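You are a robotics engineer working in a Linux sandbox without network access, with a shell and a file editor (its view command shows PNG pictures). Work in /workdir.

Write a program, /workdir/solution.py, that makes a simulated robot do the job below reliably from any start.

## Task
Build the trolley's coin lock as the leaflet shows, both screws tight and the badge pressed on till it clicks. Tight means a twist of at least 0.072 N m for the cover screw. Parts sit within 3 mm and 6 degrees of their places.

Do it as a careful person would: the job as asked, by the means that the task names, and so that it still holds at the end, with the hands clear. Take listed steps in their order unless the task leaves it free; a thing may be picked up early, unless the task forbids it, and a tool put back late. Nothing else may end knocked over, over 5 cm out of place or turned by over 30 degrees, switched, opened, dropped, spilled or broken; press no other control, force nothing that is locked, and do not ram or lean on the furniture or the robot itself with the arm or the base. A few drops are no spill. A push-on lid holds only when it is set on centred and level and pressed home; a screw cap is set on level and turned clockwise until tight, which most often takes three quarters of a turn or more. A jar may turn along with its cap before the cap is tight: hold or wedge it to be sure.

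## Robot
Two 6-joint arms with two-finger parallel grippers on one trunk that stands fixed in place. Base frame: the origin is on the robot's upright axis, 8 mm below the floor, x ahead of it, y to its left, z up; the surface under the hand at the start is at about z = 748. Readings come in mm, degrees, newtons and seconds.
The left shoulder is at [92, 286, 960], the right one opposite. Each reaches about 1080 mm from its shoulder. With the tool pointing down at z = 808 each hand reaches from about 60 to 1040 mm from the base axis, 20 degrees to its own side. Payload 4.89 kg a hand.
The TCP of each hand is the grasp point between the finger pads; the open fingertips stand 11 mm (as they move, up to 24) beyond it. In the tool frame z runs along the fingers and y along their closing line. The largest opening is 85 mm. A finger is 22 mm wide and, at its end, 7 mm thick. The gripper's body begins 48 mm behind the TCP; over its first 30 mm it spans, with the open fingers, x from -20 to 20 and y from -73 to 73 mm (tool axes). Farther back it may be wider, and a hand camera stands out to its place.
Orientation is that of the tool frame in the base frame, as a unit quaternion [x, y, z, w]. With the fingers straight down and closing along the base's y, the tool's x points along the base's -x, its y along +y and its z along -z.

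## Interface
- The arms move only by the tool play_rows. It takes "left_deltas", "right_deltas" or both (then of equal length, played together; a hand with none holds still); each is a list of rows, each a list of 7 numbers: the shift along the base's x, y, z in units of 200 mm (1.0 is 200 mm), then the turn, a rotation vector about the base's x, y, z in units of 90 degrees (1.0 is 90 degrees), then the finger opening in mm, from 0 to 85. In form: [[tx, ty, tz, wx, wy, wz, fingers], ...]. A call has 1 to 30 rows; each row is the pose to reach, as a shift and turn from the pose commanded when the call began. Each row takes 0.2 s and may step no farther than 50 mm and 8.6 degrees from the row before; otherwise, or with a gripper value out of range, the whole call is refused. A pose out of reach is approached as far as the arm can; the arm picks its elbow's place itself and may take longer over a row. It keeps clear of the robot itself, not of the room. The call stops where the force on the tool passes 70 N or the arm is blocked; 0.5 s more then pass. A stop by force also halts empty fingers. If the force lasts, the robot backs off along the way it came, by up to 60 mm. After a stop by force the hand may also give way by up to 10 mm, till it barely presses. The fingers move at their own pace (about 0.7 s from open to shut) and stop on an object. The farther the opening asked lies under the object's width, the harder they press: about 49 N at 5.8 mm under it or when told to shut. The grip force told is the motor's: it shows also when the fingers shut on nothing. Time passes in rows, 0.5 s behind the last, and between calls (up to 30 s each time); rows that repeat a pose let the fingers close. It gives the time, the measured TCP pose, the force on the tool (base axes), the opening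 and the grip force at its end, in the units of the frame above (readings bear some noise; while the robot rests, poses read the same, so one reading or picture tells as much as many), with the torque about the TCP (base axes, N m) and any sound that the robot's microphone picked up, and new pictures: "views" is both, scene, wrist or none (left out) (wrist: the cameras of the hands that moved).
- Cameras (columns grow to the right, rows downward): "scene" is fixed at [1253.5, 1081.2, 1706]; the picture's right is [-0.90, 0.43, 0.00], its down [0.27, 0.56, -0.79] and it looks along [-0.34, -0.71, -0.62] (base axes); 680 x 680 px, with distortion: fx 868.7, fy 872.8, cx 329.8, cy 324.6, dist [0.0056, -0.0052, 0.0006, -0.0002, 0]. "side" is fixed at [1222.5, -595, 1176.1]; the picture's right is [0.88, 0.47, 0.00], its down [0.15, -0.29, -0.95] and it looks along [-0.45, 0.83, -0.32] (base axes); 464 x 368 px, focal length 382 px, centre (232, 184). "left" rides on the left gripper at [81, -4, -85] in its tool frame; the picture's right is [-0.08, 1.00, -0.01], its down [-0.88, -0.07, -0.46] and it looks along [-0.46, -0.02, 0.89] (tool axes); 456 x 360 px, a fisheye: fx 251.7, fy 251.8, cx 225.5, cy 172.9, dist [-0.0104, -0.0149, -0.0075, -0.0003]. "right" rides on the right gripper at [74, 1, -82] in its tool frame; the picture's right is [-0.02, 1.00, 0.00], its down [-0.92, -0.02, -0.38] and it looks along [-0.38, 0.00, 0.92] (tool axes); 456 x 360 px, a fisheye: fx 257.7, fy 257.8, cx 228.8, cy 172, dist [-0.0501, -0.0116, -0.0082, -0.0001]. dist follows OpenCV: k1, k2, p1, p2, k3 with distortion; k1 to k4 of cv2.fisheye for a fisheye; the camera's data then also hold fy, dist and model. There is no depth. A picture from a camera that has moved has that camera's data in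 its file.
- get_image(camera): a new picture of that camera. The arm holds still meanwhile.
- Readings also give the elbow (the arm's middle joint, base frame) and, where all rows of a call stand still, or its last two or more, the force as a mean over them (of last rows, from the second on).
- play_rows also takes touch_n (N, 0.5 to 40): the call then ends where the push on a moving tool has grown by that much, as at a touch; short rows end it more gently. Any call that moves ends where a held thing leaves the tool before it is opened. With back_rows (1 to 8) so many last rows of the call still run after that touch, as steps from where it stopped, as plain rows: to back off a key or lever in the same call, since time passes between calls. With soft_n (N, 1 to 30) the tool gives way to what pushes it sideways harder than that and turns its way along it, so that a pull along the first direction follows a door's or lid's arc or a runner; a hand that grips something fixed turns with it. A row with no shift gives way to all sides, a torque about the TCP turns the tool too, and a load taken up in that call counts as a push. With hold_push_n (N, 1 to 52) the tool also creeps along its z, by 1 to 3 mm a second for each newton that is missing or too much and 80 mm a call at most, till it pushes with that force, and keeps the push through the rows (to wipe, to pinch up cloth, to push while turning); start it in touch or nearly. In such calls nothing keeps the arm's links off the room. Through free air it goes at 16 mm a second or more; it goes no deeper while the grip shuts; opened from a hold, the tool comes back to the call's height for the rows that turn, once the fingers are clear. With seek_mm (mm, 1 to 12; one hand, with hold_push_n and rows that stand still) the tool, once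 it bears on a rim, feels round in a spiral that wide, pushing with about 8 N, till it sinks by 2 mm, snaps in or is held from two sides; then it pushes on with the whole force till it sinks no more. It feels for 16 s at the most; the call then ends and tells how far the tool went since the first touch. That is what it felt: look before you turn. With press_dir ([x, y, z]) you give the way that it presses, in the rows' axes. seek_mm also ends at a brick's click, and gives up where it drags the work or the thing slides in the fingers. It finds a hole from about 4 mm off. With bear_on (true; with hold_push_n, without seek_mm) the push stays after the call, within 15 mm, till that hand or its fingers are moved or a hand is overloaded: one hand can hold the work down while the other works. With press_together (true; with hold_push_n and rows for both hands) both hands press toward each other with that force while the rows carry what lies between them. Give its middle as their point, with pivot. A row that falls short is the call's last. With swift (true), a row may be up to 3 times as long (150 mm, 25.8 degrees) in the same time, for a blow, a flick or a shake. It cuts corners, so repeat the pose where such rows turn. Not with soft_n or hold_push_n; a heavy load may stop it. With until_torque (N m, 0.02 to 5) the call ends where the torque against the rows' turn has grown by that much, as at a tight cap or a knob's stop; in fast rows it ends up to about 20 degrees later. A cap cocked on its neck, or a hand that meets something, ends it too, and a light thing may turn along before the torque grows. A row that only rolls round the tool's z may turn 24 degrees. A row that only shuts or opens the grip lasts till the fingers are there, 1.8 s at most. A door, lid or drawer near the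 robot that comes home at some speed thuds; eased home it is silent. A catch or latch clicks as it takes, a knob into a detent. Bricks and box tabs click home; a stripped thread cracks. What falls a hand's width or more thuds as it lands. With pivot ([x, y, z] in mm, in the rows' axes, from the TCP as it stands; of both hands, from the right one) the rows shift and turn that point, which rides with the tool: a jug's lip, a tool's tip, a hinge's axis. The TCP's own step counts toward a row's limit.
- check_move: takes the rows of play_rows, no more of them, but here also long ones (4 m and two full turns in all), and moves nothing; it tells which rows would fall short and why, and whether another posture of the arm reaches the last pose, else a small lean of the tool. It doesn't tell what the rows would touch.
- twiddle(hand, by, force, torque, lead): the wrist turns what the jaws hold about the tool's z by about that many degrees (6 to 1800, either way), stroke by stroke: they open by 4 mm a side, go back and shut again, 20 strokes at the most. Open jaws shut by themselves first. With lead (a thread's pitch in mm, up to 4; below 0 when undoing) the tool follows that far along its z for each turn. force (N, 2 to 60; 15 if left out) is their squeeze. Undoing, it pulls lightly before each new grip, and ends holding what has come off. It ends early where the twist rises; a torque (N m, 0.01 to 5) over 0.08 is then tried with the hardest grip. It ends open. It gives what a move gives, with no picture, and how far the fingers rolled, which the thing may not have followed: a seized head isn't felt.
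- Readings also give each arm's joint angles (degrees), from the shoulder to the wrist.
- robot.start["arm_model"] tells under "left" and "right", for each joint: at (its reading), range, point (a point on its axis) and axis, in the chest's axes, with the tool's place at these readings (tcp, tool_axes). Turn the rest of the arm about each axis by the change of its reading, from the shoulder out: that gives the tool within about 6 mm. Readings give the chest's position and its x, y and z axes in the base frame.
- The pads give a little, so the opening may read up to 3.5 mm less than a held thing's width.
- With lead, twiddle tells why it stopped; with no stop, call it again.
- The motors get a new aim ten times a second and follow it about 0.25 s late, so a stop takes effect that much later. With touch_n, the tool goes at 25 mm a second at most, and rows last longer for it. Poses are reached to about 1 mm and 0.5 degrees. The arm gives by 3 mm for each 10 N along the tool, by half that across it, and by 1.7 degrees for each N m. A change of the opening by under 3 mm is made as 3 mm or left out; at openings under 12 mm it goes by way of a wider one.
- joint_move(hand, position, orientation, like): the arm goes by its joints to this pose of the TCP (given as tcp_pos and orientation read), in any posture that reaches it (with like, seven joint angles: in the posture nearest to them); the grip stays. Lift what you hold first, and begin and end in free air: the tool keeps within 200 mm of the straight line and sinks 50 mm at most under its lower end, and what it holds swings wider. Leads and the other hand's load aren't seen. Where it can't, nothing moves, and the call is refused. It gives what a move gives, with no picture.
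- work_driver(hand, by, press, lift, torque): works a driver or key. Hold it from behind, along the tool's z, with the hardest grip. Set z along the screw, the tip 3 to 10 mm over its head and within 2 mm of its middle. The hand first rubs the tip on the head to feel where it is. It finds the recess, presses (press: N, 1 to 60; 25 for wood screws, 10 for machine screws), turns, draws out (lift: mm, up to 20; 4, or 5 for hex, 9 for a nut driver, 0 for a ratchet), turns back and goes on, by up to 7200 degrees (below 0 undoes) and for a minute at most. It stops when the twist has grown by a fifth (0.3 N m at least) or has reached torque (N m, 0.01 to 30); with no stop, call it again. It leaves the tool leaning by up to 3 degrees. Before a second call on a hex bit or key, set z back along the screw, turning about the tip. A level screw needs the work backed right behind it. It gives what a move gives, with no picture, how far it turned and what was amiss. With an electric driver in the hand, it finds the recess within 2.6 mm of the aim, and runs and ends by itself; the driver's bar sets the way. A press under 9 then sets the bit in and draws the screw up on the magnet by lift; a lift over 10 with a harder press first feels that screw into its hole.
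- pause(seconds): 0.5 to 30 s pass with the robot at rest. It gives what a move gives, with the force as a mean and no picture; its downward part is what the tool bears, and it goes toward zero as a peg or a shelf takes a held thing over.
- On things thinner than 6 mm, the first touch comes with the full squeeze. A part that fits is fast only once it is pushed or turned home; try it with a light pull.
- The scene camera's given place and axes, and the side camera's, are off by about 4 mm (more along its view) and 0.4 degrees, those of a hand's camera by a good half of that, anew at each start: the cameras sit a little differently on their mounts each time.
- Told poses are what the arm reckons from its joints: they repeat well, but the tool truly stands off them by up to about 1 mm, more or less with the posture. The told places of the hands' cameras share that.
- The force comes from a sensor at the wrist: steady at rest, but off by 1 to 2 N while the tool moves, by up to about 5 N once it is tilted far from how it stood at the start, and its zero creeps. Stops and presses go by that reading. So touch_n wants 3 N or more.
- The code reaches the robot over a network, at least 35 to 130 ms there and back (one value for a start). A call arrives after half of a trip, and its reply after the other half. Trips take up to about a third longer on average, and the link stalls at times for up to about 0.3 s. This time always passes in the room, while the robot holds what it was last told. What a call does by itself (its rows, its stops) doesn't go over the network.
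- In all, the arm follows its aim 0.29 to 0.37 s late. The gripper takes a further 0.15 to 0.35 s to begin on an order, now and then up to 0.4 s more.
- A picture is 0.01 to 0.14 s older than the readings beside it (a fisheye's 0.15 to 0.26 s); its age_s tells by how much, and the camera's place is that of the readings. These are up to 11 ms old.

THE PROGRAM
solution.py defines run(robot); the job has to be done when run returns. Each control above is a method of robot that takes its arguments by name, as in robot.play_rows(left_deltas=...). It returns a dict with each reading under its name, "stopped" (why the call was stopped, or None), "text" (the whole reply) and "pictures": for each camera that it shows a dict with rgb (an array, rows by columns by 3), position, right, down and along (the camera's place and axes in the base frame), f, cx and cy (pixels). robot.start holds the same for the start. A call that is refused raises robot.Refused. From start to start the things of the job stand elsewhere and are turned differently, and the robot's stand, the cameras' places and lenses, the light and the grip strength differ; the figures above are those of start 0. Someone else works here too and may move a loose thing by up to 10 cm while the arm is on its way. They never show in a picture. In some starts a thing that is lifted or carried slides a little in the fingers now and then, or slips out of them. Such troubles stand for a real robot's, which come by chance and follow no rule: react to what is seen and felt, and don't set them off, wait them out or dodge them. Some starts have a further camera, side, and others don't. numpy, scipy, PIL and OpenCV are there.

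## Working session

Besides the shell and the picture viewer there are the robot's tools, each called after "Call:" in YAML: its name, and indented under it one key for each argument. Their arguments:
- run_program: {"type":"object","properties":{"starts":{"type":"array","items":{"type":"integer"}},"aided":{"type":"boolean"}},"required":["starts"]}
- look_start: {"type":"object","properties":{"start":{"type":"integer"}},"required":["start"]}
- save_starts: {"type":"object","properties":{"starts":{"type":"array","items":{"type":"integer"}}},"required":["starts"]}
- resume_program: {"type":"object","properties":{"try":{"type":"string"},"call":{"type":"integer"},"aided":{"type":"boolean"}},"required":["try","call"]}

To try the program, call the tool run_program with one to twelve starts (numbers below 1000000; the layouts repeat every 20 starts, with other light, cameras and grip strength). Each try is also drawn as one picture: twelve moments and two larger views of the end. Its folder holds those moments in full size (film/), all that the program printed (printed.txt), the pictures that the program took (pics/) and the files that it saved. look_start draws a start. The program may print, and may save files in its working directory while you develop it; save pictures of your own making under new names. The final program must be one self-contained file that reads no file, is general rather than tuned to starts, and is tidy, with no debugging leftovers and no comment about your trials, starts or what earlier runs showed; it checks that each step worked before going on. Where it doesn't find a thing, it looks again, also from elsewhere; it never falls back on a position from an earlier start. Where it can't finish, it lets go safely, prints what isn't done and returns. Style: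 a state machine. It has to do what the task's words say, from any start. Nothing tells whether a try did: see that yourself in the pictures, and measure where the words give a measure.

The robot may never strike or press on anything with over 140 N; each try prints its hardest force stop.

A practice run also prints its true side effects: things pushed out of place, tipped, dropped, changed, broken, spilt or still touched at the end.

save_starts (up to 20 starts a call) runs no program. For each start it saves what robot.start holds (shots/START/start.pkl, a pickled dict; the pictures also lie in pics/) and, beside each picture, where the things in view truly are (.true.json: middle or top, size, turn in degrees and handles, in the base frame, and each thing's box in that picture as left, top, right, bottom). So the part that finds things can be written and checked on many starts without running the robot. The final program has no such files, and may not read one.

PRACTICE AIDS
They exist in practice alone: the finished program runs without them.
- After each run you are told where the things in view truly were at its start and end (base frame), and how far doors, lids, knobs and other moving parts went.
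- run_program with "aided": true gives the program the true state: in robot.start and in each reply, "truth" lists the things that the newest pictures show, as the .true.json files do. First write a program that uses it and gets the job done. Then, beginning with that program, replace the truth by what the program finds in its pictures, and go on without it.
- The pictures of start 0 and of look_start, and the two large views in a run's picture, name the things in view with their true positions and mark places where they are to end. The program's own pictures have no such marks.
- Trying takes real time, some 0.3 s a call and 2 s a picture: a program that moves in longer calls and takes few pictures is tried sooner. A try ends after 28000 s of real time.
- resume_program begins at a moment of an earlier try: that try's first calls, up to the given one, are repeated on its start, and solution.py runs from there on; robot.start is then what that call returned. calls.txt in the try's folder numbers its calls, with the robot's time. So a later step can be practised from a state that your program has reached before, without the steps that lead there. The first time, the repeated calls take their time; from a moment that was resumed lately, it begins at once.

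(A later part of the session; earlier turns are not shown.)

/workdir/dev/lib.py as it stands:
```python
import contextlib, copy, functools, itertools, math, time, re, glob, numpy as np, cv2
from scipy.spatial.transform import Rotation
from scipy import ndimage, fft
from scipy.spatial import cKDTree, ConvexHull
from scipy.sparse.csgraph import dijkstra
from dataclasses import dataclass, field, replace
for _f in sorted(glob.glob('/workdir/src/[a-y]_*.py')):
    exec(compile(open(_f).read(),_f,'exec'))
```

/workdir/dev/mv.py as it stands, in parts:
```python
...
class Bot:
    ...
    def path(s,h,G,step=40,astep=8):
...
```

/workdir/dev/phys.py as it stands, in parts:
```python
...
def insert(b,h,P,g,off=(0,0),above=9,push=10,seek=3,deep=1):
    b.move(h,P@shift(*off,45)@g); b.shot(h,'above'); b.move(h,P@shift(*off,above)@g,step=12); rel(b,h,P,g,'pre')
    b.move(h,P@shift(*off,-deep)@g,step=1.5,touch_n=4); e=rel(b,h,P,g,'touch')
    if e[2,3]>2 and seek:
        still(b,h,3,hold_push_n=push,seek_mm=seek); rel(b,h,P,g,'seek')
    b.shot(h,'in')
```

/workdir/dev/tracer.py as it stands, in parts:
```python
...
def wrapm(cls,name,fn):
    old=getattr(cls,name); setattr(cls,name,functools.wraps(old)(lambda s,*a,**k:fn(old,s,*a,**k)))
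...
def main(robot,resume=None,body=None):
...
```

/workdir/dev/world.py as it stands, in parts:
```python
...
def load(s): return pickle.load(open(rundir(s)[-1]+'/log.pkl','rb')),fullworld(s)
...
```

```bash
cd /workdir && cat src/k_hands.py; sed -n 60,140p dev/tracer.py; cat dev/res.sh
```

```text
# ---------------------------------------------------------------------------
# The two arms at the bench: one works while the other waits aside
# ---------------------------------------------------------------------------

PARKING = (480, 430, 1150, 0, 0, 0)
SURVEY = [((560, 380, 1150, 0, 0, 0), 85), ((700, 330, 1110, 0, 0, 0), 50), ((700, 120, 1110, 0, 0, 0), 20),
          ((780, 60, 1110, 120, 0, -8), 85), ((800, 150, 1110, 135, 0, -20), 85), ((820, 330, 1110, 150, 0, -20), 85),
          (PARKING, 85)]
HEADROOM = 38.0
ON_THE_RIM = 2.5


def own_side(arm, stance):
    """The tool pose for a stance that is given for the left arm."""
    return tool_poses(np.multiply(stance, (1, arm.side, 1, arm.side, arm.side, 1)))[0]


class Hands:
    """arm is the working one; it holds the part load, taken in some way, at the pose in_hand in its tool's frame."""

    def __init__(self, robot):
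        readings = dict(robot.start)
        self.arms = [Arm(robot, hand, readings) for hand in ("left", "right")]
        self.arm, self.bench = self.arms[0], None
        self.load = self.in_hand = self.way = self.taken_at = self.hover = None

    def survey(self, attempt):
        """Looks over the table with both hands, sets their cameras right, and finds the things."""
        views, aside = {arm: [] for arm in self.arms}, shift(*-around(35, 60)[attempt])
        for arm in self.arms:
            arm.move(shift(z=max(0, PARKING[2] - arm.aim[2, 3])) @ arm.aim)
            arm.move(own_side(arm, PARKING))
        for arm in self.arms:
            for stance, arm.opening in SURVEY:
                arm.move(aside @ own_side(arm, stance))
                views[arm].append(arm.look())
            arm.correct(best_of([camera_shift(views[arm][:3])], "pair of finger pads"), views[arm])
        all_views = sum(views.values(), [])
        housing = find_housing(all_views)
        for arm in self.arms:
            turns = [camera_turn(HOUSING, housing, views[arm], guess) for guess in around(0.4)]
            arm.correct(arm.correction @ best_of(turns, "housing"), views[arm])
        self.bench = Bench(housing, all_views)
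        self.bench.measure_housing([self.look_at(housing[:3, 3])])

    def use(self, arm):
        if arm is not self.arm:
            self.park()
            self.arm = arm

    def park(self):
        self.go(own_side(self.arm, PARKING))

    def balls(self):
        """Balls that cover the working gripper and its load."""
        balls = [self.arm.balls()]
        if self.load:
            points = self.load.kind.shape.points
            balls.append(np.insert(carry(self.in_hand, points[::1 + len(points) // 60]), 3, 2.0, 1))
        return np.concatenate(balls)

    def rise(self):
        """Goes straight back up to the height from which the tool last went down among the things."""
        if self.hover is not None:
            self.arm.move(shift(z=self.hover - self.arm.aim[2, 3]) @ self.arm.aim, step=12)
        self.hover = None

    def go(self, pose):
        self.rise()
        route = find_route(self.arm.linkage, self.arm.aim, pose, self.balls(), self.bench.obstacles(headroom=HEADROOM))
        if route is None:
            self.arm.linkage.shunned.append(pose)
            raise Trouble(f"the {self.arm.hand} arm has no clear route")
        self.arm.follow(route)

    def hover_over(self, way, height=HOVER):
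        """Goes over the start of a way with the fingers opened for it. Returns the view from there."""
        arm = self.arm
        if clearances(arm.linkage, arm.aim, arm.balls(way.opening), self.bench.obstacles())[0] > 2:
            arm.grip(way.opening)
        self.go(shift(z=height) @ way.start @ way.grasp)
        if way.opening != arm.opening:
            arm.grip(way.opening)
        return arm.look()

    def viewpoint(self, target, distance=185.0, like=None):
        arm = self.arm
        return find_viewpoint(arm.linkage, arm.mount[:3, 3], target, distance, arm.aim if like is None else like,
                              self.balls(), self.bench.obstacles(headroom=HEADROOM), self.bench.rig())

    def look_at(self, target, distance=185.0, like=None):
        pose = self.viewpoint(target, distance, like)
        if pose is None:
            raise Trouble(f"the {self.arm.hand} camera can't get near enough")
        self.go(pose)
        return self.arm.look()

    def look_around(self, spot, radius, distance):
        """Views of a spot from three sides, by the nearer arm."""
        self.use(min(self.arms, key=lambda arm: norm(arm.linkage.base - spot) - 100 * (arm is self.arm)))
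        targets = [spot + [x, y, 0] for x, y in disc(0, 0, -2 * radius, 3)]
        return [self.look_at(target, distance) for target in targets if self.viewpoint(target, distance) is not None]

    def take(self, part, way):
        """Goes down from the hover over a part, grips it and lifts it."""
        arm, tool, self.hover = self.arm, way.start @ way.grasp, self.arm.aim[2, 3]
        arm.move(shift(z=self.hover - tool[2, 3] - 8) @ tool)
        if not arm.feel(shift(z=5) @ tool, 7, step=4):
            arm.feel(shift(z=-2 * part.tipped) @ tool, 5)
        if arm.tool[2, 3] - tool[2, 3] < 3:
            arm.grip(way.hold.width - way.hold.squeeze)
        width_fits = max(1.2, way.hold.width - 5) < arm.width < max(way.hold.width, way.opening - PICK_PLAY) + 2.5
        if not width_fits or arm.reading("finger_force") < 5:
            arm.grip(way.opening)
            if part.kind is not SCREWDRIVER:
                part.known = False
                arm.linkage.shunned.append(tool)
            raise Trouble(f"the {part.kind.name} wasn't gripped")
        x, _, z = (inverse(tool) @ arm.tool)[:3, 3]
        self.way = replace(way, grasp=way.grasp @ shift(x, 0, z))
        self.load, self.in_hand, self.taken_at, part.known = part, inverse(self.way.grasp), arm.tool, False
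        try:
            self.rise()
        except Blocked:
            self.let_down()
            raise

    def drag(self, part, way):
        """Reaches in over a part from the way's goal, bears lightly on its top and draws it out."""
        arm, start, end = self.arm, way.start @ way.grasp, way.goal @ way.grasp
        self.hover_over(replace(way, start=way.goal))
        self.hover = arm.aim[2, 3]
        arm.move(shift(z=DRAG_HOVER) @ end, step=12)
        arm.feel(shift(z=DRAG_HOVER) @ start, 7, step=4)
        arm.feel(shift(z=-DRAG_HOVER) @ start)
        pull = (end - arm.aim)[:2, 3]
        arm.play([shift(*pull * min(k / 24, 1)) @ arm.aim for k in range(1, 27)], hold_push_n=4, press_dir=[0, 0, -1])
        part.pose = way.goal
        self.rise()

    def measure_load(self, view):
        """Finds how far the load has sunk or turned between the fingers."""
        kind, point = self.load.kind, self.way.hold.point
        frame = level(*view.tool[:3, 3], math.degrees(math.atan2(-view.tool[0, 1], view.tool[1, 1])))
        gripped = inverse(frame) @ view.tool @ inverse(self.way.grasp)
        swing = min(6, 150 / kind.shape.radius)
        moves = [(0, 0, -sink, 0, pitch, 0) for sink in (0, 2.5, 5) for pitch in (0, -swing, swing)]
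        moves += [(0, 0, 0, side * kind.sway, 0, side * swing) for side in SIDES]
        shows = np.less(kind.blur, UNSEEN)
        guesses = [nudged(gripped, move, point) for move in np.unique(np.array(moves) * shows, axis=0)]
        spread = np.where(shows, (0.15, 0.15, 2, max(0.3, kind.sway), swing / 3, swing / 3), 0.1)
        pose, support = best_fit(kind.shape, guesses, [view.within(frame)], spread, pivot=point)
        if support > CONVINCING:
            change = np.r_[carry(pose, point) - carry(gripped, point), rotation_of(pose @ inverse(gripped))]
            self.in_hand = inverse(view.tool) @ frame @ nudged(gripped, change * (np.abs(change) > kind.blur), point)

    def bring(self, goal, height=HOVER):
        """Carries the load to a height over a goal, and looks how it hangs. Returns that view."""
        self.go(shift(z=height) @ goal @ self.way.grasp)
        self.hover = self.arm.aim[2, 3]
        view = self.arm.look()
        self.measure_load(view)
        return view

    def can_hold_at(self, goal):
        """Whether the load, as it hangs now, can be held at a goal."""
        tool, crates = goal @ inverse(self.in_hand), self.bench.obstacles()
        return (norm(rotation_of(self.in_hand @ self.way.grasp)) < 20
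                and clearances(self.arm.linkage, tool, self.arm.balls(), crates)[0] > -4)

    def lower(self, tool, start):
        """Lowers the tool toward a pose from a height over it, till it touches. Returns how far it stays above."""
        self.arm.move(shift(z=start) @ tool, step=12)
        self.arm.feel(shift(z=-2) @ tool)
        return self.arm.tool[2, 3] - tool[2, 3]

    def nest(self, goal):
        """Lowers the load into a pocket, feeling round for it where it lands on the rim."""
        kind = self.load.kind
        if self.lower(goal @ inverse(self.in_hand), kind.entry + 7) > ON_THE_RIM:
            felt = self.arm.rest(3, hold_push_n=10, seek_mm=3)
            self.arm.ease()
            if not felt and (self.arm.tool @ self.in_hand - goal)[2, 3] > ON_THE_RIM:
                raise Trouble(f"the {kind.name} didn't go in")

    def thread(self, goal, entry, attempt):
        """Lowers the load onto a pin or into an opening that begins at some height, trying round about if it misses."""
        tool, radius, rim = goal @ inverse(self.in_hand), min(1.2 + attempt % 3, entry / 2), entry + 1.3
        for offset in [(0, 0), *disc(0, 0, 2 * radius, round(4 * radius)), (0, 0)]:
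            height = self.lower(shift(*tool[:2, :2] @ offset) @ tool, max(entry + 7, 15))
            rim = np.clip(height, rim, entry + 3)
            if height < rim - 2 * entry / 3:
                return
            self.arm.move(shift(z=4) @ self.arm.aim)
        raise Trouble(f"the {self.load.kind.name} didn't go in")

    def release(self):
        part, arm = self.load, self.arm
        part.pose, part.known, self.load = arm.tool @ self.in_hand, True, None
        arm.grip(max(max(self.way.hold.width, arm.width - 1) + RELEASE_PLAY, LEAST_OPENING))
        if part.kind is SCREWDRIVER:
            # It turns freely in its socket, so it has to come to rest between the fingers first.
            arm.rest(5)
            arm.grip(self.way.opening)
        self.rise()

    def let_down(self):
        """Leaves the load on whatever is straight below it."""
        self.hover = self.hover or self.arm.aim[2, 3]
        self.arm.feel(shift(z=self.bench.table - self.arm.aim[2, 3]) @ self.arm.aim, 6, step=3)
        self.release()

    def lose_load(self):
        """Notes that the load has slipped out where the tool is now."""
        if self.load:
            self.load.pose, self.load = self.arm.tool @ self.in_hand, None
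def cf(old,s,part,views,*a):
    P=part.pose; r=old(s,part,views,*a)
    if part is JOB.part or not r: (not r or SUP[-1][1]<.55) and tr(f'  #{views[-1].idx} confirm {part.kind.name} {SUP[-1][1]:.2f}','' if r else 'GONE',d6(inverse(P)@SUP[-1][0])); rec(part.kind.shape,SUP[-1][0],views[-1:],'confirm')
    return r
wrapm(Bench,'confirm',cf)
def se(old,s,views,*a):
    u=[p for p in s.loose() if not p.known]; r=old(s,views,*a); vb(len(u)<8 or not all(p.known for p in u),'  search',*[f'{p.kind.name.split()[-1]}'+(f'{p.middle[:2].round().astype(int)}{yaw_of(p.pose):.0f}/{tilt_of(p.pose):.0f}' if p.known else ' MISSING') for p in u])
    for p in u:
        if p.known: rec(p.kind.shape,p.pose,views[-1:],'search')
    return r
wrapm(Bench,'search',se)
def ml(old,s,view):
    P=inverse(s.way.grasp); k=s.load.kind; old(s,view); pt=s.way.hold.point
    fr=level(*view.tool[:3,3],math.degrees(math.atan2(-view.tool[0,1],view.tool[1,1]))); G=inverse(fr)@view.tool@P; T,su=SUP[-1]; ch=not np.allclose(P,s.in_hand) and k is not SCREWDRIVER
    vb(ch or su<.45,f'  #{view.idx} load {su:.2f}','CH' if ch else '',f1(carry(T,pt)-carry(G,pt))+f1(rotation_of(T@inverse(G))),tru(k,view.tool@s.in_hand,fr)); rec(k.shape,view.tool@s.in_hand,[view],'load')
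wrapm(Hands,'measure_load',ml)
def tk(old,s,part,way,*a):
    try: return old(s,part,way,*a)
    finally: vb(way.cost>60 or not s.load or abs(s.arm.width-way.hold.width)>1.2,f'  take {way.arm.hand} cost {way.cost:.0f}',way.arm.linkage.stance(way.start@way.grasp).round().astype(int),way.hold.point,f'w {s.arm.width if s.load else LAST["w"]:.1f}/{way.hold.width} F {s.arm.reading("finger_force")} closer {s.bench.closer}')
wrapm(Hands,'take',tk)
def gr(old,s,o): LAST['w']=s.width; return old(s,o)
wrapm(Arm,'grip',gr)
def dg(old,s,part,way):
    tr('  drag',way.arm.hand,round(way.cost),way.opening,way.arm.linkage.stance(way.start@way.grasp).round().astype(int),f1((way.goal-way.start)[:2,3])); return old(s,part,way)
wrapm(Hands,'drag',dg)
def lo(old,s,goal,*a,**k):
    r=old(s,goal,*a,**k); LAST['goal']=goal; LAST['n']=N[0]; vb(r>6.5 or r<-1.9,'  lower',f1((s.arm.tool-goal)[:3,3]),'F',f1(s.arm.reading('force'))); return r
wrapm(Hands,'lower',lo)
def rl(old,s,*a,**k):
    if 'goal' in LAST and N[0]>LAST['n']: e=inverse(LAST['goal'])@s.arm.tool; vb(norm(e[:3,3])>2.8 or norm(s.arm.reading('force')[:2])>6,'  release',f1((s.arm.tool-LAST['goal'])[:3,3]),'F',f1(s.arm.reading('force')))
    return old(s,*a,**k)
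wrapm(Hands,'release',rl)
def ru(old,s,part,views,m):
    r=sorted(old(s,part,views,m),key=lambda e:-e[1]); k=part.kind
    tr('  rummage',[v.idx for v in views],*[f'{me:.2f}@{carry(T,k.shape.middle).round().astype(int)}/{tilt_of(T):.0f}' for T,me in r[:3]],tru(k,r[0][0],np.eye(4)) if r else ''); r and rec(k.shape,r[0][0],views,'search'); return r
wrapm(Bench,'rummage',ru)
def si(old,s,part,goal,views):
    k=len(SUP); r=old(s,part,goal,views); e=inverse(goal)@part.pose
    vb(not r or norm(e[:3,3])>1.7 or norm(rotation_of(e))>2.5 or SUP[k][1]<.55,f'  #{views[-1].idx} sits {r}',*[f'{su:.2f}' for _,su in SUP[k:]],d6(e),tru(part.kind,goal,s.housing)); rec(part.kind.shape,part.pose,views,'inspect'); return r
wrapm(Bench,'sits',si)
DROP={}; DS={}
def br(old,s,goal,*a):
    k=s.load.kind.name.split()[-1]; rng=DS.setdefault('rng',np.random.default_rng(int(abs(s.bench.housing[0,3])*1000)))
    DS['armed']=id(s.load) not in DS and rng.random()<DROP.get(k,0); DS[id(s.load)]=1
    return old(s,goal,*a)
wrapm(Hands,'bring',br)
def dp(old,s,poses,**k):
    if not DS.get('armed'): return old(s,poses,**k)
    DS['armed']=False; n=int(DS['rng'].integers(1,min(len(poses),25))); chunk=(list(poses)+[poses[-1]]*5)[:n+4]; back=inverse(s.aim)
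    s.call('play_rows',**{s.hand+'_deltas':[np.r_[(p[:3,3]-s.aim[:3,3])/200,rotation_of(p@back)/90,s.opening if i<n else min(85,max(13,s.width+6))].tolist() for i,p in enumerate(chunk)]})
    s.call('pause',seconds=2); s.aim=s.tool; B=JOB.bench; kind=JOB.hands.load.kind
    c=[t for t in LAST.get('truth',[]) if t['name']==kind.name and not any(p.known and norm(p.middle-t['centre'])<4 for p in B.parts)]
    tr('  DROPPED at',f1(carry(inverse(B.housing),s.tool[:3,3]).round()),*[f"-> {carry(inverse(B.housing),t['centre']).round()} t{t.get('tilt')}" for t in c]); WAT.clear()
    raise Slipped('forced')
wrapm(Arm,'play',dp)
class P(pickle.Pickler):
    def persistent_id(s,o):
        if isinstance(o,Rec): return 'robot'
        if isinstance(o,(Kind,Shape)): return name(o)
        if isinstance(o,dict) and 'time_s' in o: return 'readings'
def state(old,s,*a):
    n=old.__name__; k=s.steps[0][0].name if s.steps else ''; LAST['tag']=f'{n} {k}'
    if n not in('next_step','go_on'): tr(f'@{n} {k.split()[-1] if k else k} {N[0]}')
    if n in('go_on','plan'):
        with open(f'state{N[0]}.pkl','wb') as f: P(f).dump((s,n))
    part=s.part; seat=s.steps[0][1] if s.steps else None
    try: return old(s,*a)
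    except Exception as e: vb(str(e)!='forced','  TROUBLE',str(e)[:110],*([] if isinstance(e,(Trouble,Hopeless)) else [traceback.format_exc()[-600:]])); raise
import inspect as _i
for n,f in list(vars(Job).items()):
    if _i.isfunction(f) and n not in('__init__','run','sighting') and not n.startswith('_'): wrapm(Job,n,state)
def main(robot,resume=None,body=None):
    global F,JOB
    F=open('trace.txt','w'); R=Rec(robot)
    try:
        if resume:
            rd=dict(robot.start)
            class U(pickle.Unpickler):
                def persistent_load(s,k): return R if k=='robot' else rd if k=='readings' else getattr(lib,k)
            JOB,n=U(open(resume,'rb')).load(); JOB.survey=getattr(JOB,n); N[0]=int(re.findall(r'state(\d+)',resume)[0])
        else: JOB=Job(R)
cat > /workdir/solution.py <<X
import sys; sys.path.insert(0,'/workdir/dev')
import tracer${3:+,exp}
def run(robot): tracer.main(robot${1:+,'/workdir/runs/$1/state$2.pkl'}${3:+,exp.$3})
X
```

```bash
cd /workdir && cat src/i_grasps.py; sed -n 1,119p src/h_parts.py
```

```text
# ---------------------------------------------------------------------------
# Choosing an arm and a grasp
# ---------------------------------------------------------------------------

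HOVER = 42.0
PICK_PLAY = 12.0
RELEASE_PLAY = 5.0
LEAST_OPENING = 13.0
HOLD_SLACK = 2.5
DRAG_HOVER = 5.0
DRIVER_LIFT = 80.0
DRIVER_HOVER = 18.0
SLIGHT_LEANS = range(-15, 16, 3)
WIDE_LEANS = range(-66, 67, 6)


@dataclass(eq=False)
class Way:
    """A way to carry or drag a part from start to goal, which may be its seat.

    grasp is the tool's pose in the part's frame.
    """

    cost: float
    arm: Arm
    hold: Hold
    grasp: np.ndarray
    opening: float
    start: np.ndarray = None
    goal: np.ndarray = None
    seats: bool = False
    drags: bool = False


def strains(arm, tools, opening, crates, hover=HOVER, shut=None):
    """How awkward it is to work at each tool pose and to hover over it; infinite where it can't be done."""
    tools = np.asarray(tools).reshape(-1, 4, 4)
    balls = arm.balls(opening and max(opening, LEAST_OPENING))
    costs = 0.7 * np.maximum(0, 20 - arm.linkage.solve(tools)[0])
    for rise, riders in [(0, balls), (hover, balls), (hover / 3, balls)] + ([(0, arm.balls(shut))] if shut else []):
        open_yet = np.flatnonzero(costs < np.inf)
        costs[open_yet[clearances(arm.linkage, shift(z=rise) @ tools[open_yet], riders, crates) < 0.4]] = np.inf
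    open_yet = costs < np.inf
    costs[open_yet] += np.maximum(0, 12 - clearances(arm.linkage, tools[open_yet], balls[balls[:, 3] > 5], crates))
    return costs


def best_first(ways):
    return sorted((way for way in ways if way.cost < np.inf), key=lambda way: way.cost)


def bars_itself(shape, pose, way):
    """Whether a thing at a pose would itself keep the open gripper from coming down to the way's grasp."""
    balls, back = way.arm.balls(way.opening), inverse(pose)
    undersides = carry(pose @ way.grasp, balls[:, None, :3]) + balls[:, 3:, None] * unit(np.insert(around(2), 2, -1, 1))
    return shape.hides(carry(back, undersides.reshape(-1, 3)), 1e5 * back[:3, 2]).any()


def pickings(ways, starts, crates, hover=HOVER):
    """Those of the ways that can take the part up, for each pose in starts."""
    found, groups = [], {}
    for way in ways:
        groups.setdefault((way.arm, way.opening, way.hold.width), []).append(way)
    for (arm, opening, width), group in groups.items():
        pairs = list(itertools.product(group, starts))
        costs = strains(arm, [start @ way.grasp for way, start in pairs], opening, crates, hover, width)
        found += [replace(way, cost=way.cost + cost, start=start) for (way, start), cost in zip(pairs, costs)]
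    return best_first(found)


class Planner:
    """Finds ways to bring one part to its seat, if need be by way of other spots of the table."""

    def __init__(self, arms, bench, part):
        self.arms, self.bench, self.part, self.kind = arms, bench, part, part.kind
        self.pose, self.rest, self.crates = part.levelled, part.rest, bench.obstacles(part)
        self.starts = [self.pose] if part.tipped else [self.pose @ turn(z=angle) for angle in part.kind.turns]

    def effort(self, seat):
        """The cost of seating the part straight from where it is."""
        ways = pickings(self.seatings(seat), self.starts, self.crates)
        return (ways[0].cost if ways else 1000) + 1000 * (not self.part.known)

    def best_way(self, seat, shifts):
        """The next thing to do with the part after so many shifts, as far from the leaflet as can be; or None."""
        for cramped, self.bench.closer in itertools.product((False, True), (0, 4, 8, 12)):
            self.crates = self.bench.obstacles(self.part)
            way = self.shifting(self.pinchings(), []) if cramped else self.next_way(seat, shifts)
            if way:
                return way
        return None

    def next_way(self, seat, shifts):
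        """A way to seat the part or to set it upright, or to shift it first where the cost of that isn't bearable."""
        if self.bench.is_overhung(self.part) and (way := self.dragging()):
            return way
        if not self.part.tipped:
            ways, bearable = self.seatings(seat), 25
        else:
            ways, bearable = self.droppings(seat) if self.kind is COVER_SCREW else self.rightings(), 115
        direct = next(iter(pickings(ways, self.starts, self.crates)), None)
        perched = shifts % 3 < 2 and self.bench.is_perched(self.part)
        if ways and (direct is None or direct.cost > bearable + 10 * shifts or perched):
            return self.shifting(self.liftings(self.pose), ways) or direct or self.dragging()
        return direct

    def grasps(self, holds, leans):
        """The ways to set the fingers on the part as it lies."""
        ways = [Way(hold.cost + abs(lean), arm, hold, hold.grasp(flip, lean, self.rest), hold.width + PICK_PLAY)
                for arm, hold, flip, lean in itertools.product(self.arms, holds, (0, 180), leans)
                if hold.suits(self.rest, lean)]
        return [way for way in ways if not bars_itself(self.kind.shape, self.rest, way)]

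    def all_grasps(self):
        return self.grasps(self.kind.holds + self.kind.other_holds, WIDE_LEANS)

    def placings(self, grasps, goals, ground=-np.inf):
        """For each grasp, the best of some goals (poses with costs) to hold the part at.

        Where the pads would there reach below the ground, they take it farther up, and let it go from a little higher.
        """
        ways, (poses, extras) = [], map(np.array, zip(*goals))
        for way in grasps:
            tool, opening = poses[0] @ way.grasp, way.hold.width + RELEASE_PLAY
            before, lean = norm(lean_of(self.rest @ way.grasp)), norm(lean_of(tool))
            fits = way.hold.suits(poses[0], 0) and lean < WIDE_LEANS.stop
            if fits and not bars_itself(self.kind.shape, poses[0], way):
                rise = max(0, ground + LOWEST_TIPS - lowest_tip(tool, opening)[2])
                drop = max(0, rise - HOLD_SLACK)
                grasp, raised = inverse(poses[0]) @ shift(z=rise - drop) @ tool, shift(z=drop) @ poses
                costs = extras + strains(way.arm, raised @ grasp, opening, self.crates)
                cost = way.cost + costs.min() + max(0, lean - before) + rise + 3 * drop
                ways.append(replace(way, cost=cost, grasp=grasp, goal=raised[costs.argmin()]))
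        return best_first(ways)

    def seatings(self, seat):
        goals = [(seat @ turn(z=angle), 0) for angle in self.kind.turns]
        return [replace(way, seats=True) for way in self.placings(self.grasps(self.kind.holds, SLIGHT_LEANS), goals)]

    def droppings(self, seat):
        """The ways to bring a lying screw into its hole, as deep as the fingers allow."""
        goals = [(seat @ level(0, 0, z, angle), 3 * z) for z in range(0, 17, 4) for angle in range(0, 360, 15)]
        return [replace(way, seats=True) for way in self.placings(self.grasps(self.kind.holds, WIDE_LEANS), goals)]

    def rightings(self):
        """The ways to roll a part on toward standing upright."""
        for rest in self.kind.rests:
            if tilt_of(rest) < tilt_of(self.rest) - 45 and tilt_of(rest @ inverse(self.rest)) < 110:
                pose = shift(*(self.part.middle - carry(rest, self.kind.shape.middle))[:2], self.bench.table) @ rest
                goals = self.free_spots(pose, around(50, 100, 160), range(0, 360, 45))
                ways = goals and self.placings(self.all_grasps, goals, self.bench.table)
                if ways:
                    return ways
        return []

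    def free_spots(self, pose, offsets, angles):
        """Poses on the table to which the part may be shifted and turned, with their costs."""
        moves = [(x, y, 0, 0, 0, angle) for x, y in offsets for angle in angles]
        goals = [nudged(self.bench.on_table(self.part, pose), move, self.kind.shape.middle) for move in moves]
        return [(goal, 0.06 * norm(move) + 0.3 * (40 - room))
                for goal, move, room in zip(goals, moves, self.bench.room_for(self.part, goals))
                if room > 18 and norm((goal - self.bench.housing)[:3, 3]) < 320]

    def liftings(self, pose, skews=range(-42, 43, 6)):
        """All ways to take the part up from a pose, also leant far, or askew so that the closing fingers turn it."""
        found = []
        for hold, skew in itertools.product(self.kind.holds + self.kind.other_holds, skews):
            slant = math.radians(abs(skew))
            opening = hold.width / math.cos(slant) + 2.5 * PAD_HALF_WIDTH * math.tan(slant) + PICK_PLAY
            if opening <= WIDEST:
                cost = 2 * hold.tips + abs(skew) + 0.03 * skew**2
                ways = [replace(way, cost=way.cost + cost, opening=opening)
                        for way in self.all_grasps if way.hold is hold]
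                found += pickings(ways, [nudged(pose, (0, 0, 0, 0, 0, skew), hold.point)], self.crates)
        return best_first(found)

    def pinchings(self):
        """The ways to take a part out of a tight corner, with just the tips or edges of the pads, hardly opened."""
        found = []
        for hold in self.kind.holds + self.kind.other_holds:
            pose = min((self.part.pose @ turn(z=angle) for angle in self.kind.turns),
                       key=lambda turned: abs(hold.closing(turned)[2]))
            (x, y, slope), opening = hold.closing(pose), max(hold.width + RELEASE_PLAY, LEAST_OPENING)
            frame, ways = inverse(pose) @ level(*carry(pose, hold.point), math.degrees(math.atan2(-x, y))), []
            for flip, lean, aside, depth in itertools.product((0, 180), WIDE_LEANS[1::2], range(-9, 10, 3), (0, 2, 4)):
                grasp = frame @ turn(z=flip) @ turn(y=lean) @ DOWN @ shift(aside, 0, depth - fingertip(hold.width))
                ways += [Way(abs(lean) + 2 * abs(aside) + 60 / (1 + depth), arm, hold, grasp, opening)
                         for arm in self.arms]
            starts = [shift(off * x, off * y) @ pose for off in (0, -1.5, 1.5) if abs(slope) < 0.35]
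            found += [way for way in pickings(ways, starts, self.crates) if not bars_itself(self.kind.shape, pose, way)]
        return best_first(found)

    def set_downs(self, way):
        """The ways to put the part, once it is taken in some way, down on the table."""
        goals = self.free_spots(way.start, around(35, 65, 100, 140, 190, 250), (20, -20, *range(-135, 181, 45)))
        costs = strains(way.arm, [goal @ way.grasp for goal, _ in goals], way.opening, self.crates)
        return best_first(replace(way, cost=way.cost + cost + strain, goal=goal, seats=False)
                          for (goal, cost), strain in zip(goals, costs))

    def shifting(self, liftings, next_ways):
        """A way to lift the part to a spot from which one of the next ways is easier, or None."""
        groups, found = {}, []
        for way in next_ways:
            groups.setdefault((way.arm, *np.round(way.grasp[:3, 1])), []).append(way)
        favourites = [way for ways in groups.values() for way in ways[:3]]
        for lifting in liftings[:8]:
            ways = self.set_downs(lifting)
            sequels = pickings(favourites, [way.goal for way in ways], self.crates)
            onward = {id(way.start): way.cost for way in reversed(sequels)}
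            for way in ways:
                way.cost += onward.get(id(way.goal), 150 + 0.3 * norm((way.goal - self.bench.housing)[:3, 3]))
            found += ways
            if onward:
                break
        return min(found, key=lambda way: way.cost, default=None)

    def touches(self, arm, opening):
        """The ways to set a fingertip on the part's top.

        Shut fingers lean over their narrow side, open ones over one finger.
        """
        points = carry(self.pose, self.kind.shape.points)
        tops = points[points[:, 2] > points[:, 2].max() - 4.5]
        middle = np.r_[tops[:, :2].mean(0), tops[:, 2].max()]
        ways = []
        for point in [middle, *(middle + tops[[*tops[:, :2].argmin(0), *tops[:, :2].argmax(0)]]) / 2]:
            hold = Hold(carry(inverse(self.pose), point), ACROSS, opening)
            for yaw, lean in itertools.product(range(0, 360, 20), range(-60, 61, 10)):
                tool = turn(z=yaw) @ (turn(x=lean) if opening else turn(y=lean)) @ DOWN
                grasp = inverse(self.pose) @ shift(*point - lowest_tip(tool, opening)) @ tool
                if abs(lean) > opening / 5 or not opening:
                    ways.append(Way(abs(lean) + 2 * norm(point - middle), arm, hold, grasp, opening, drags=True))
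        return pickings(ways, [self.pose], self.crates, DRAG_HOVER)

    def dragging(self):
        """A way to draw the part over the table out into the open, or None."""
        if not self.bench.is_down(self.part):
            return None
        pulls, found = [], []
        for pull in around(12, 30, 55, 85)[1:] @ self.bench.housing[:2, :2].T:
            path = np.array([shift(*pull * part) @ self.pose for part in np.linspace(0, 1, 6)])
            gaps, far = self.bench.room_for(self.part, path, [0]), norm((path[-1] - self.bench.housing)[:2, 3])
            if gaps.min() > min(gaps[0], 1) - 1:
                gain = 2 * self.bench.room_for(self.part, path[-1:])[0] + 60 * bool(self.liftings(path[-1], [0]))
                stretch = min(norm(path[-1, :2, 3] - arm.linkage.base[:2]) for arm in self.arms)
                pulls.append((path, 0.2 * norm(pull) + 0.3 * max(far - 150, 0) + max(stretch - 850, 0) - gain))
        for arm, opening in itertools.product(self.arms, (0, WIDEST)):
            touches = self.touches(arm, opening)[:80]
            for path, cost in pulls:
                ways = pickings(touches, path[-1:], self.crates)
                for pose in path[1:-1]:
                    ways = pickings(ways, [pose], self.crates, DRAG_HOVER)
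                found += [replace(way, cost=way.cost + cost, start=self.pose, goal=path[-1]) for way in ways[:1]]
        return min(found, key=lambda way: way.cost, default=None)


def driver_over(arm, grasp, point, crates):
    """The strain and the pose for holding the screwdriver with its tip at a point, as upright as the arm can."""
    x, y = unit(point[:2] - arm.linkage.base[:2])
    choices = list(itertools.product(range(-90, 91, 10), range(9)))
    poses = np.array([shift(*point) @ turn(lean * y, -lean * x) @ turn(z=yaw) for yaw, lean in choices])
    costs = strains(arm, poses @ grasp, SCREWDRIVER.holds[0].width, crates, DRIVER_HOVER) + np.abs(choices) @ [0.03, 6]
    return costs.min(), poses[costs.argmin()]


def driver_pickings(arms, pose, heads, crates):
    """The ways to take the screwdriver from its block so that it can be set on all the screws' heads."""
    ways, hold = [], SCREWDRIVER.holds[0]
    for arm, flip in itertools.product(arms, (0, 180)):
        way = Way(0, arm, hold, hold.grasp(flip, 0), hold.width + 2 * PICK_PLAY, pose)
        way.cost += strains(arm, pose @ way.grasp, way.opening, crates, DRIVER_LIFT)[0]
        way.cost += max(driver_over(arm, way.grasp, head, crates)[0] for head in heads) + flip / 20
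        ways.append(way)
    return best_first(ways)
# ---------------------------------------------------------------------------
# The kinds of part, how the fingers may hold them, and the leaflet's steps
# ---------------------------------------------------------------------------

STANDING = np.eye(4)
LOWEST_TIPS = 0.7
LENGTHWISE, ACROSS, ENDWISE = (1, 0, 0), (0, 1, 0), (0, 0, 1)
UNSEEN = math.inf


@dataclass(frozen=True)
class Hold:
    """A patch of a part for the pads, which close along line.

    They reach past its point by up to reach, but while the part stands, no farther down than to the height tips.
    """

    point: tuple
    line: tuple
    width: float
    tips: float = 2.5
    cost: float = 0.0
    squeeze: float = 7.0
    most_lean: float = 90.0
    reach: float = 22.0

    def closing(self, pose):
        """The direction in which the pads close, for a pose of the part."""
        return pose[:3, :3] @ self.line

    def suits(self, rest, lean):
        return abs(self.closing(rest)[2]) < 0.2 and abs(lean) <= self.most_lean

    def grasp(self, flip, lean, rest=STANDING):
        """The tool's pose in the part's frame, leant about the closing line; rest is how the part lies."""
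        point, (x, y, _) = carry(rest, self.point), self.closing(rest)
        depth, angle = point[2] - (LOWEST_TIPS if tilt_of(rest) else self.tips), math.radians(abs(lean))
        inset = min(PAD_HALF_WIDTH, 0.4 * depth / max(math.sin(angle), 1e-6))
        behind = min((depth - inset * math.sin(angle)) / math.cos(angle), self.reach)
        on_pad = shift(math.copysign(PAD_HALF_WIDTH - inset, -lean), 0, fingertip(self.width) - behind)
        yaw = math.degrees(math.atan2(-x, y)) + flip
        return inverse(rest) @ level(*point, yaw) @ turn(y=lean) @ DOWN @ inverse(on_pad)


@dataclass(eq=False)
class Kind:
    """A kind of part.

    holds serve to seat it, other_holds only to shift it or set it upright. It looks the same turned by any of
    its turns, and may come to lie with any of ups pointing up. It enters its seat at the height entry, which
    for a threaded one is a pin, a hole or a rim. It may stand askew by sway degrees. Seen in the fingers, a
    change of its pose counts only where it passes the blur given for that shift or turn.
    """

    name: str
    shape: Shape
    holds: list
    other_holds: list = field(default_factory=list)
    turns: tuple = (0,)
    ups: tuple = ()
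    entry: float = POCKET_DEPTH
    threaded: bool = False
    sway: float = 0.01
    blur: tuple = (2, 2, 1.8, 6, 6, 3)

    def rests(self):
        return [STANDING, *map(self.shape.resting, self.ups)]


ANY_WAY = tuple(range(0, 180, 15))
FRONT, BACK, LEFT, RIGHT, UNDERSIDE = (1, 0, 0), (-1, 0, 0), (0, 1, 0), (0, -1, 0), (0, 0, -1)
CHAIN_ANCHOR = Kind(
    "chain anchor", ANCHOR, [Hold((0, 0, 11.5), ACROSS, 16, 6.5)],
    [Hold((0, 0, 9), ACROSS, 16), Hold((-12, 0, 7.5), LENGTHWISE, 36, cost=30, squeeze=3),
     Hold((-24, 0, 7.5), ACROSS, 12.7, cost=40), Hold((0, 0, 7.5), ENDWISE, 15)], ups=(LEFT, BACK))
LOCKING_SLIDE = Kind(
    "locking slide", SLIDE, [Hold((-7, 0, 11.5), ACROSS, 10, 6.5)],
    [*[Hold((x, 0, 9), ACROSS, 10, cost=abs(x) / 2) for x in (-12, 0, 12)], Hold((0, 0, 9), LENGTHWISE, 36),
     Hold((0, 0, 7.5), ENDWISE, 15)], (0, 180), (LEFT, UNDERSIDE))
PAWL_BUFFER = Kind(
    "pawl buffer", BUFFER, [Hold((0, 0, 13.5), ACROSS, 8, 10)], [Hold((0, 0, 8), ENDWISE, 16)], ANY_WAY, (FRONT,),
    sway=4, blur=(2, 2, 2.5, 6, 11, UNSEEN))
LOCK_PAWL = Kind(
    "pawl", PAWL, [Hold((-12, side * 7.5, 8), LENGTHWISE, 36, 4, squeeze=3, most_lean=6) for side in SIDES],
    [Hold((-12, 0, 6.5), LENGTHWISE, 36, squeeze=3), Hold((0, 0, 6.5), ACROSS, 12), Hold((-18, 0, 6.5), ACROSS, 7),
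     *[Hold((x, 0, 5.2), ENDWISE, 10.4) for x in (0, -18)]],
    ups=((0.11, 1, 0), (0.11, -1, 0)), entry=16, threaded=True, blur=(2, 2, 1.8, 6, 6, 1.5))
GUIDE_PLATE = Kind(
    "guide plate", PLATE, [Hold((-15, 0, 7), ACROSS, 2, 3.4)],
    [Hold((-12, side * 9, 1), LENGTHWISE, 35.7, LOWEST_TIPS, cost=80, squeeze=3) for side in SIDES],
    ups=[(0, side * y, z) for side in SIDES for y, z in ((0.47, -0.88), (0.85, 0.53))], entry=6)
COIN_DRAWER = Kind(
    "coin drawer", DRAWER, [Hold((5, 0, 11.5), ACROSS, 28, 6.5)],
    [*[Hold((x, 0, 10), ACROSS, 28, cost=abs(x - 8) / 2) for x in (-8, 10, 28)], Hold((10.8, 0, 10), LENGTHWISE, 61),
     Hold((5, 0, 7.3), ENDWISE, 14.6)], ups=(LEFT, RIGHT, UNDERSIDE))
LOCK_COVER = Kind(
    "lock cover", COVER, [Hold((x, 0, 17), ACROSS, 58, 6, abs(x) / 3) for x in (0, -15, 15, -30, 30, 42)],
    [Hold((x, 0, 15), ACROSS, 58, 3, abs(x) / 3) for x in (-42, 42)]
    + [Hold((x, side * y, 4), line, 2.6, cost=50, reach=10) for side in SIDES
       for x, y, line in ((-38, 27.7, ACROSS), (-8, 27.7, ACROSS), (38, 27.7, ACROSS), (-56.7, 12, LENGTHWISE))],
    ups=(FRONT, (-0.043, 0, -1)), entry=3.5, threaded=True)
COVER_SCREW = Kind(
    "cover screw", SCREW, [Hold((0, 0, 31.5), ACROSS, 8.7, 26.5)], [Hold((0, 0, 16.5), ENDWISE, 33, squeeze=4)],
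    ANY_WAY, ((1, 0, 0.08),), entry=24.5, threaded=True, sway=3, blur=(2, 2, UNSEEN, 2, 3, UNSEEN))
COIN_BADGE = Kind(
    "coin badge", BADGE, [Hold((0, 0, 8.5), ACROSS, 34, 5), Hold((0, 0, 8.5), LENGTHWISE, 24, 5)],
    [Hold((0, 0, 7), ACROSS, 34), Hold((0, 0, 7), LENGTHWISE, 24), Hold((0, 0, 5.5), ENDWISE, 11)],
    ups=(FRONT, BACK, UNDERSIDE))
SCREWDRIVER = Kind(
    "screwdriver", DRIVER, [Hold((0, 0, 185), ACROSS, 45, 163, squeeze=45)], turns=(0, 180),
    entry=64, threaded=True, sway=1, blur=(0, 0, 0, 0, 0, UNSEEN))

SCREW_HEAD = (0, 0, 33)
STEPS = [(CHAIN_ANCHOR, shift(-44, 0, -POCKET_DEPTH)), (LOCKING_SLIDE, shift(-12, 0, -POCKET_DEPTH)),
         *[(PAWL_BUFFER, shift(-24, side * 21.2, -POCKET_DEPTH)) for side in SIDES],
         *[(LOCK_PAWL, shift(-2, side * 12.5, 0)) for side in SIDES],
         (GUIDE_PLATE, shift(-2, 0, 10.4)), (COIN_DRAWER, shift(33, 0, -POCKET_DEPTH)), (LOCK_COVER, shift()),
         *[(COVER_SCREW, shift(17, side * 20, -0.5)) for side in SIDES], (COIN_BADGE, shift(-26, 0, 24))]
```

```bash
cd /workdir && cat src/f_room.py | sed -n 1,90p; ls runs/053_start1010/pics | sed -n 60,120p | tr '\n' ' '
```

```text
# ---------------------------------------------------------------------------
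# The gripper's bulk, the obstacles, and routes between them
# ---------------------------------------------------------------------------

PAD_HALF_WIDTH = 11.0
WIDEST = 85.0
LINK_MARGIN = 7.0
REACH_MARGIN = 4.0
STANCE_WEIGHTS = np.array([1, 1, 1, 1.7, 4, 4])
DETOURS_UP = (0, 30, 70, 130, 200, 300)
DETOURS_BACK = (-50, 0, 35, 100, 220)


def fingertip(opening):
    """How far the fingertips stand beyond the TCP."""
    return math.sqrt(57.5**2 - (opening / 2 - 5.5) ** 2) - 33


def lowest_tip(tool, opening):
    """The middle of the fingertips' lowest edge."""
    corners = carry(tool, np.insert(oblong(0, 0, 2 * PAD_HALF_WIDTH, opening + 15), 2, fingertip(opening), 1))
    return corners[corners[:, 2] < corners[:, 2].min() + 0.01].mean(0)


def gripper_balls(opening, camera):
    """Rows of x, y, z and radius, in the tool's frame, that cover the gripper and its camera."""
    gap, tip = opening / 2, fingertip(opening)
    finger = [(x, gap + y, tip - 1, 1) for x in np.linspace(-10, 10, 6) for y in (1, 6.5)]
    finger += [(x, gap + 3.7, tip - back, 4.5) for x in (-7, 7) for back in (6, 12, 19, 27, 35)]
    finger += [(x, gap + 9, tip - back, 4.5) for x in (-4, 4) for back in (9, 17, 26, 35)]
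    finger += [(x, y, z, 11) for x in (-6, 6) for y, z in np.linspace((gap + 19, tip - 49), (58 + gap / 10, -84), 5)]
    finger += [(x, gap + 8, tip - 46, 9) for x in (-11, 11)] + [(0, 24, -70, 26), (0, 30, -95, 28)]
    body = [(0, 0, -70, 26), (-43, 0, -95, 23), (-43, 0, -110, 23), (50, 0, -108, 20), (*(camera + [5, 0, -13]), 25)]
    return np.array(finger + [(x, -y, z, radius) for x, y, z, radius in finger] + body)


def crate(pose, low, high):
    """An obstacle: a box given by two corners in a pose's frame."""
    low, high = np.asarray(low, float), np.asarray(high, float)
    return inverse(pose @ shift(*(low + high) / 2)), np.abs(high - low) / 2


def crates_for(shape, pose, margin=0.0):
    return [crate(pose, np.r_[outline.min(0), low] - margin, np.r_[outline.max(0), high] + margin)
            for outline, low, high, adds in shape.prisms if adds]


def gaps_to(crates, centres, radii, enough=40.0):
    """For each of N sets of balls, the smallest gap to any of the boxes."""
    gaps = np.full(len(centres), enough)
    middles = centres.mean(1)
    spans = (norm(centres - middles[:, None]) + radii).max(1)
    for into, half in crates:
        near = norm(np.maximum(np.abs(carry(into, middles)) - half, 0)) < spans + enough
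        outside = np.abs(carry(into, centres[near])) - half
        distance = norm(np.maximum(outside, 0)) + np.minimum(outside.max(-1), 0)
        gaps[near] = np.minimum(gaps[near], (distance - radii).min(1))
    return gaps


def clearances(linkage, tools, balls, crates):
    """For each tool pose, the gap that the arm and the balls on its tool leave; below zero it is unfit."""
    tools = np.asarray(tools).reshape(-1, 4, 4)
    spare, _, centres, radii = linkage.solve(tools)
    gaps = np.where(spare < REACH_MARGIN, spare - REACH_MARGIN - 100, 100.0)
    fit_so_far = gaps > 0
    gaps[fit_so_far] = gaps_to(crates, centres[fit_so_far], radii + LINK_MARGIN)
    fit_so_far = gaps > -30
    riders = np.einsum("nij,bj->nbi", tools[fit_so_far, :3, :3], balls[:, :3]) + tools[fit_so_far, None, :3, 3]
    gaps[fit_so_far] = np.minimum(gaps[fit_so_far], gaps_to(crates, riders, balls[:, 3]))
    for pose in linkage.shunned:
        gaps[norm((tools - pose)[:, :3, 3]) + 200 * norm((tools - pose)[:, :3, 2]) < 35] -= 50
    return gaps


def find_route(linkage, start, goal, balls, crates):
    """Stances that lead from one tool pose to another clear of the crates, or None."""
    ends = np.array([linkage.stance(start), linkage.stance(goal)])
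    end_gaps = clearances(linkage, [start, goal], balls, crates)
    nodes = [*ends]
    for end in ends:
        inward = unit(linkage.base[:2] - end[:2])
        for rise, back, yaw, lean in itertools.product(DETOURS_UP, DETOURS_BACK, ends[:, 3], (1, 0)):
            nodes.append(np.r_[end[:2] + back * inward, min(end[2] + rise, max(end[2], 1180)), yaw, lean * end[4:]])
    nodes = np.r_[ends, np.unique(np.round(nodes[2:]), axis=0)]
    node_gaps = np.r_[np.inf, np.inf, clearances(linkage, tool_poses(nodes[2:]), balls, crates)]
    lengths = norm((nodes[:, None] - nodes) * STANCE_WEIGHTS)

    @functools.cache
    def passable(a, b, margin):
1000_right.png 1002_right.json 1002_right.png 1004_right.json 1004_right.png 1006_right.json 1006_right.png 1009_left.json 1009_left.png 100_right.json 100_right.png 1011_left.json 1011_left.png 1013_left.json 1013_left.png 1015_left.json 1015_left.png 1017_left.json 1017_left.png 1019_left.json 1019_left.png 1021_left.json 1021_left.png 1023_left.json 1023_left.png 1025_left.json 1025_left.png 1027_left.json 1027_left.png 1029_left.json 1029_left.png 1031_left.json 1031_left.png 1033_left.json 1033_left.png 1035_left.json 1035_left.png 1037_left.json 1037_left.png 1039_left.json 1039_left.png 1042_left.json 1042_left.png 1044_left.json 1044_left.png 1047_left.json 1047_left.png 1049_left.json 1049_left.png 104_right.json 104_right.png 1051_left.json 1051_left.png 1053_left.json 1053_left.png 1055_left.json 1055_left.png 1057_left.json 1057_left.png 1059_left.json 1059_left.png 
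```

```bash
cd /workdir && cmp solution.py tmp/solution_v9.py && echo same; cat > tmp/t.py <<'E'
import sys; sys.path.insert(0,'/workdir/dev')
from world import *
import lib
class U(pickle.Unpickler):
    def persistent_load(s,k): return getattr(lib,k)
B,V,p=U(open('tmp/e1010.pkl','rb')).load()
calls=[int(l.split()[0]) for l in open('runs/053_start1010/calls.txt') if 'get_image' in l]
print(list(zip(calls,[v.idx for v in V],[v.key[0] for v in V]))[26:75])
E
python tmp/t.py; sed -n 84,128p runs/053_start1010/calls.txt | tr '\n' ';'
```

```text
same
[(82, 116, 'r'), (85, 121, 'r'), (92, 123, 'r'), (97, 128, 'l'), (99, 131, 'l'), (103, 140, 'l'), (106, 143, 'l'), (114, 145, 'l'), (116, 147, 'l'), (118, 149, 'l'), (120, 152, 'l'), (122, 154, 'l'), (124, 156, 'l'), (126, 159, 'l'), (128, 162, 'l'), (130, 171, 'l'), (133, 174, 'l'), (141, 177, 'l'), (143, 185, 'l'), (146, 187, 'l'), (153, 190, 'l'), (155, 192, 'l'), (158, 195, 'l'), (160, 197, 'l'), (162, 199, 'l'), (164, 202, 'l'), (166, 205, 'l'), (168, 213, 'l'), (171, 215, 'l'), (178, 217, 'l'), (180, 219, 'l'), (182, 221, 'l'), (184, 224, 'l'), (186, 227, 'l'), (189, 229, 'l'), (191, 231, 'l'), (193, 233, 'l'), (195, 235, 'l'), (197, 237, 'l'), (199, 240, 'l'), (201, 242, 'l'), (203, 245, 'l'), (205, 253, 'l'), (208, 255, 'l'), (215, 257, 'l'), (217, 259, 'l'), (219, 262, 'l'), (221, 264, 'l'), (223, 266, 'l')]
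84 212.4 s play_rows;85 212.5 s get_image;86 214.1 s play_rows;87 216.5 s play_rows;88 218.0 s play_rows;89 219.8 s play_rows;90 222.2 s play_rows;91 225.6 s play_rows;92 225.7 s get_image;93 227.8 s play_rows;94 230.7 s play_rows;95 232.2 s play_rows;96 234.6 s play_rows;97 234.8 s get_image;98 236.9 s play_rows;99 237.0 s get_image;100 246.8 s play_rows;101 248.5 s play_rows;102 255.2 s play_rows;103 255.3 s get_image;104 257.9 s play_rows;105 259.5 s play_rows;106 259.6 s get_image;107 261.1 s play_rows;108 263.5 s play_rows;109 265.0 s play_rows;110 267.0 s play_rows;111 269.4 s play_rows;112 272.0 s play_rows;113 274.1 s play_rows;114 274.2 s get_image;115 279.0 s play_rows;116 279.1 s get_image;117 281.5 s play_rows;118 281.7 s get_image;119 287.0 s play_rows;120 287.1 s get_image;121 291.1 s play_rows;122 291.2 s get_image;123 293.8 s play_rows;124 293.9 s get_image;125 299.5 s play_rows;126 299.6 s get_image;127 301.6 s play_rows;128 301.7 s get_image;
```

```bash
cd /workdir && sed -n 140,175p dev/tracer.py; cat dev/tr.py; cat dev/show.py
```

```text
        else: JOB=Job(R)
        body(JOB) if body else JOB.run()
    finally:
        pickle.dump(LOG,open('log.pkl','wb')); pickle.dump(FITS,open('fits.pkl','wb')); tr(f'END calls {N[0]} pics {len(LOG)} t {LAST["time_s"]:.0f} real {time.time()-T0:.0f}')
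FLIP={}
_ms=lib.marks_shown
def ms(pose,views,crates):
    e=_ms(pose,views,crates); return -e if FLIP.get('on')==1 else e
lib.marks_shown=ms
def fl(old,s):
    if FLIP.get('want') and s.part and s.part.kind is LOCKING_SLIDE and not s.part.tipped and FLIP.get('on')==1 and s.shifts: FLIP['on']=2; tr('  FLIP off',tru(s.part.kind,s.part.pose,np.eye(4)))
    return old(s)
wrapm(Job,'plan',fl)
"tr.py RUN.. : the notable lines of traces (-v: all, optional from-call to-call)"
import sys,glob
v='-v' in sys.argv; A=[a for a in sys.argv[1:] if a!='-v']; lo,hi=(list(map(int,A[1:]))+[9999])[:2] if A[1:] else (0,9999)
for f in sorted(glob.glob(f'/workdir/runs/{A[0]}*/trace.txt')):
    print('=====',f.split('/')[-2]); head=''; n=lo
    for l in open(f):
        if l[0]=='@': head=l.strip(); n=int(l.split()[-1])
        elif (v or l[0]!='.') and lo<=n<=hi: print(head,l.strip('. \n').replace('tool went since the first touch','').replace('(0,0,','(,')); head=' '
"show.py run idx[:half] ... -> tmp/a.png ; idx alone = overlay of fits, idxf = full picture"
import sys; sys.path.insert(0,'/workdir/dev')
from world import *
import lib
d=sorted(glob.glob(f'/workdir/runs/*{sys.argv[1]}'))[-1]; L=pickle.load(open(d+'/log.pkl','rb')); FI=pickle.load(open(d+'/fits.pkl','rb')); ims=[]; px=330
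for a in sys.argv[2:]:
    m=re.match(r'(\d+)([fhn]?):?(\d*)',a); i=int(m[1]); v=viewof(L[i]); fs=[f for f in FI if f['view']==i]
    v.rgb=(255*(v.rgb/255.)**.7).astype(np.uint8)
    if m[2]=='f' or not fs: im=cv2.resize(v.rgb,(px,px*v.rgb.shape[0]//v.rgb.shape[1]),interpolation=cv2.INTER_AREA)
    else:
        f=[f for f in fs if (f['what']=='housing')==(m[2]=='h')] or fs; f=f[-1]; v.pose=f['cam']; sh=getattr(lib,f['shape'])
        im=overlay(v,[] if m[2]=='n' else [(sh,f['pose'])],carry(f['pose'],sh.middle),float(m[3] or sh.radius*1.3+6),px=px)
    im=np.ascontiguousarray(im); cv2.putText(im,a,(3,14),0,.5,(255,255,0),1); ims.append(im)
save('/workdir/tmp/a.png',grid(ims,min(4,len(ims))))
```

```bash
cd /workdir && cat > solution.py <<'X'
import sys; sys.path.insert(0,'/workdir/dev')
import tracer
from lib import *
def stop(old,s):
    if tracer.N[0]>225: return None
    return old(s)
tracer.wrapm(Job,'plan',stop)
def run(robot): tracer.main(robot)
X
```

```text
(no output)
```

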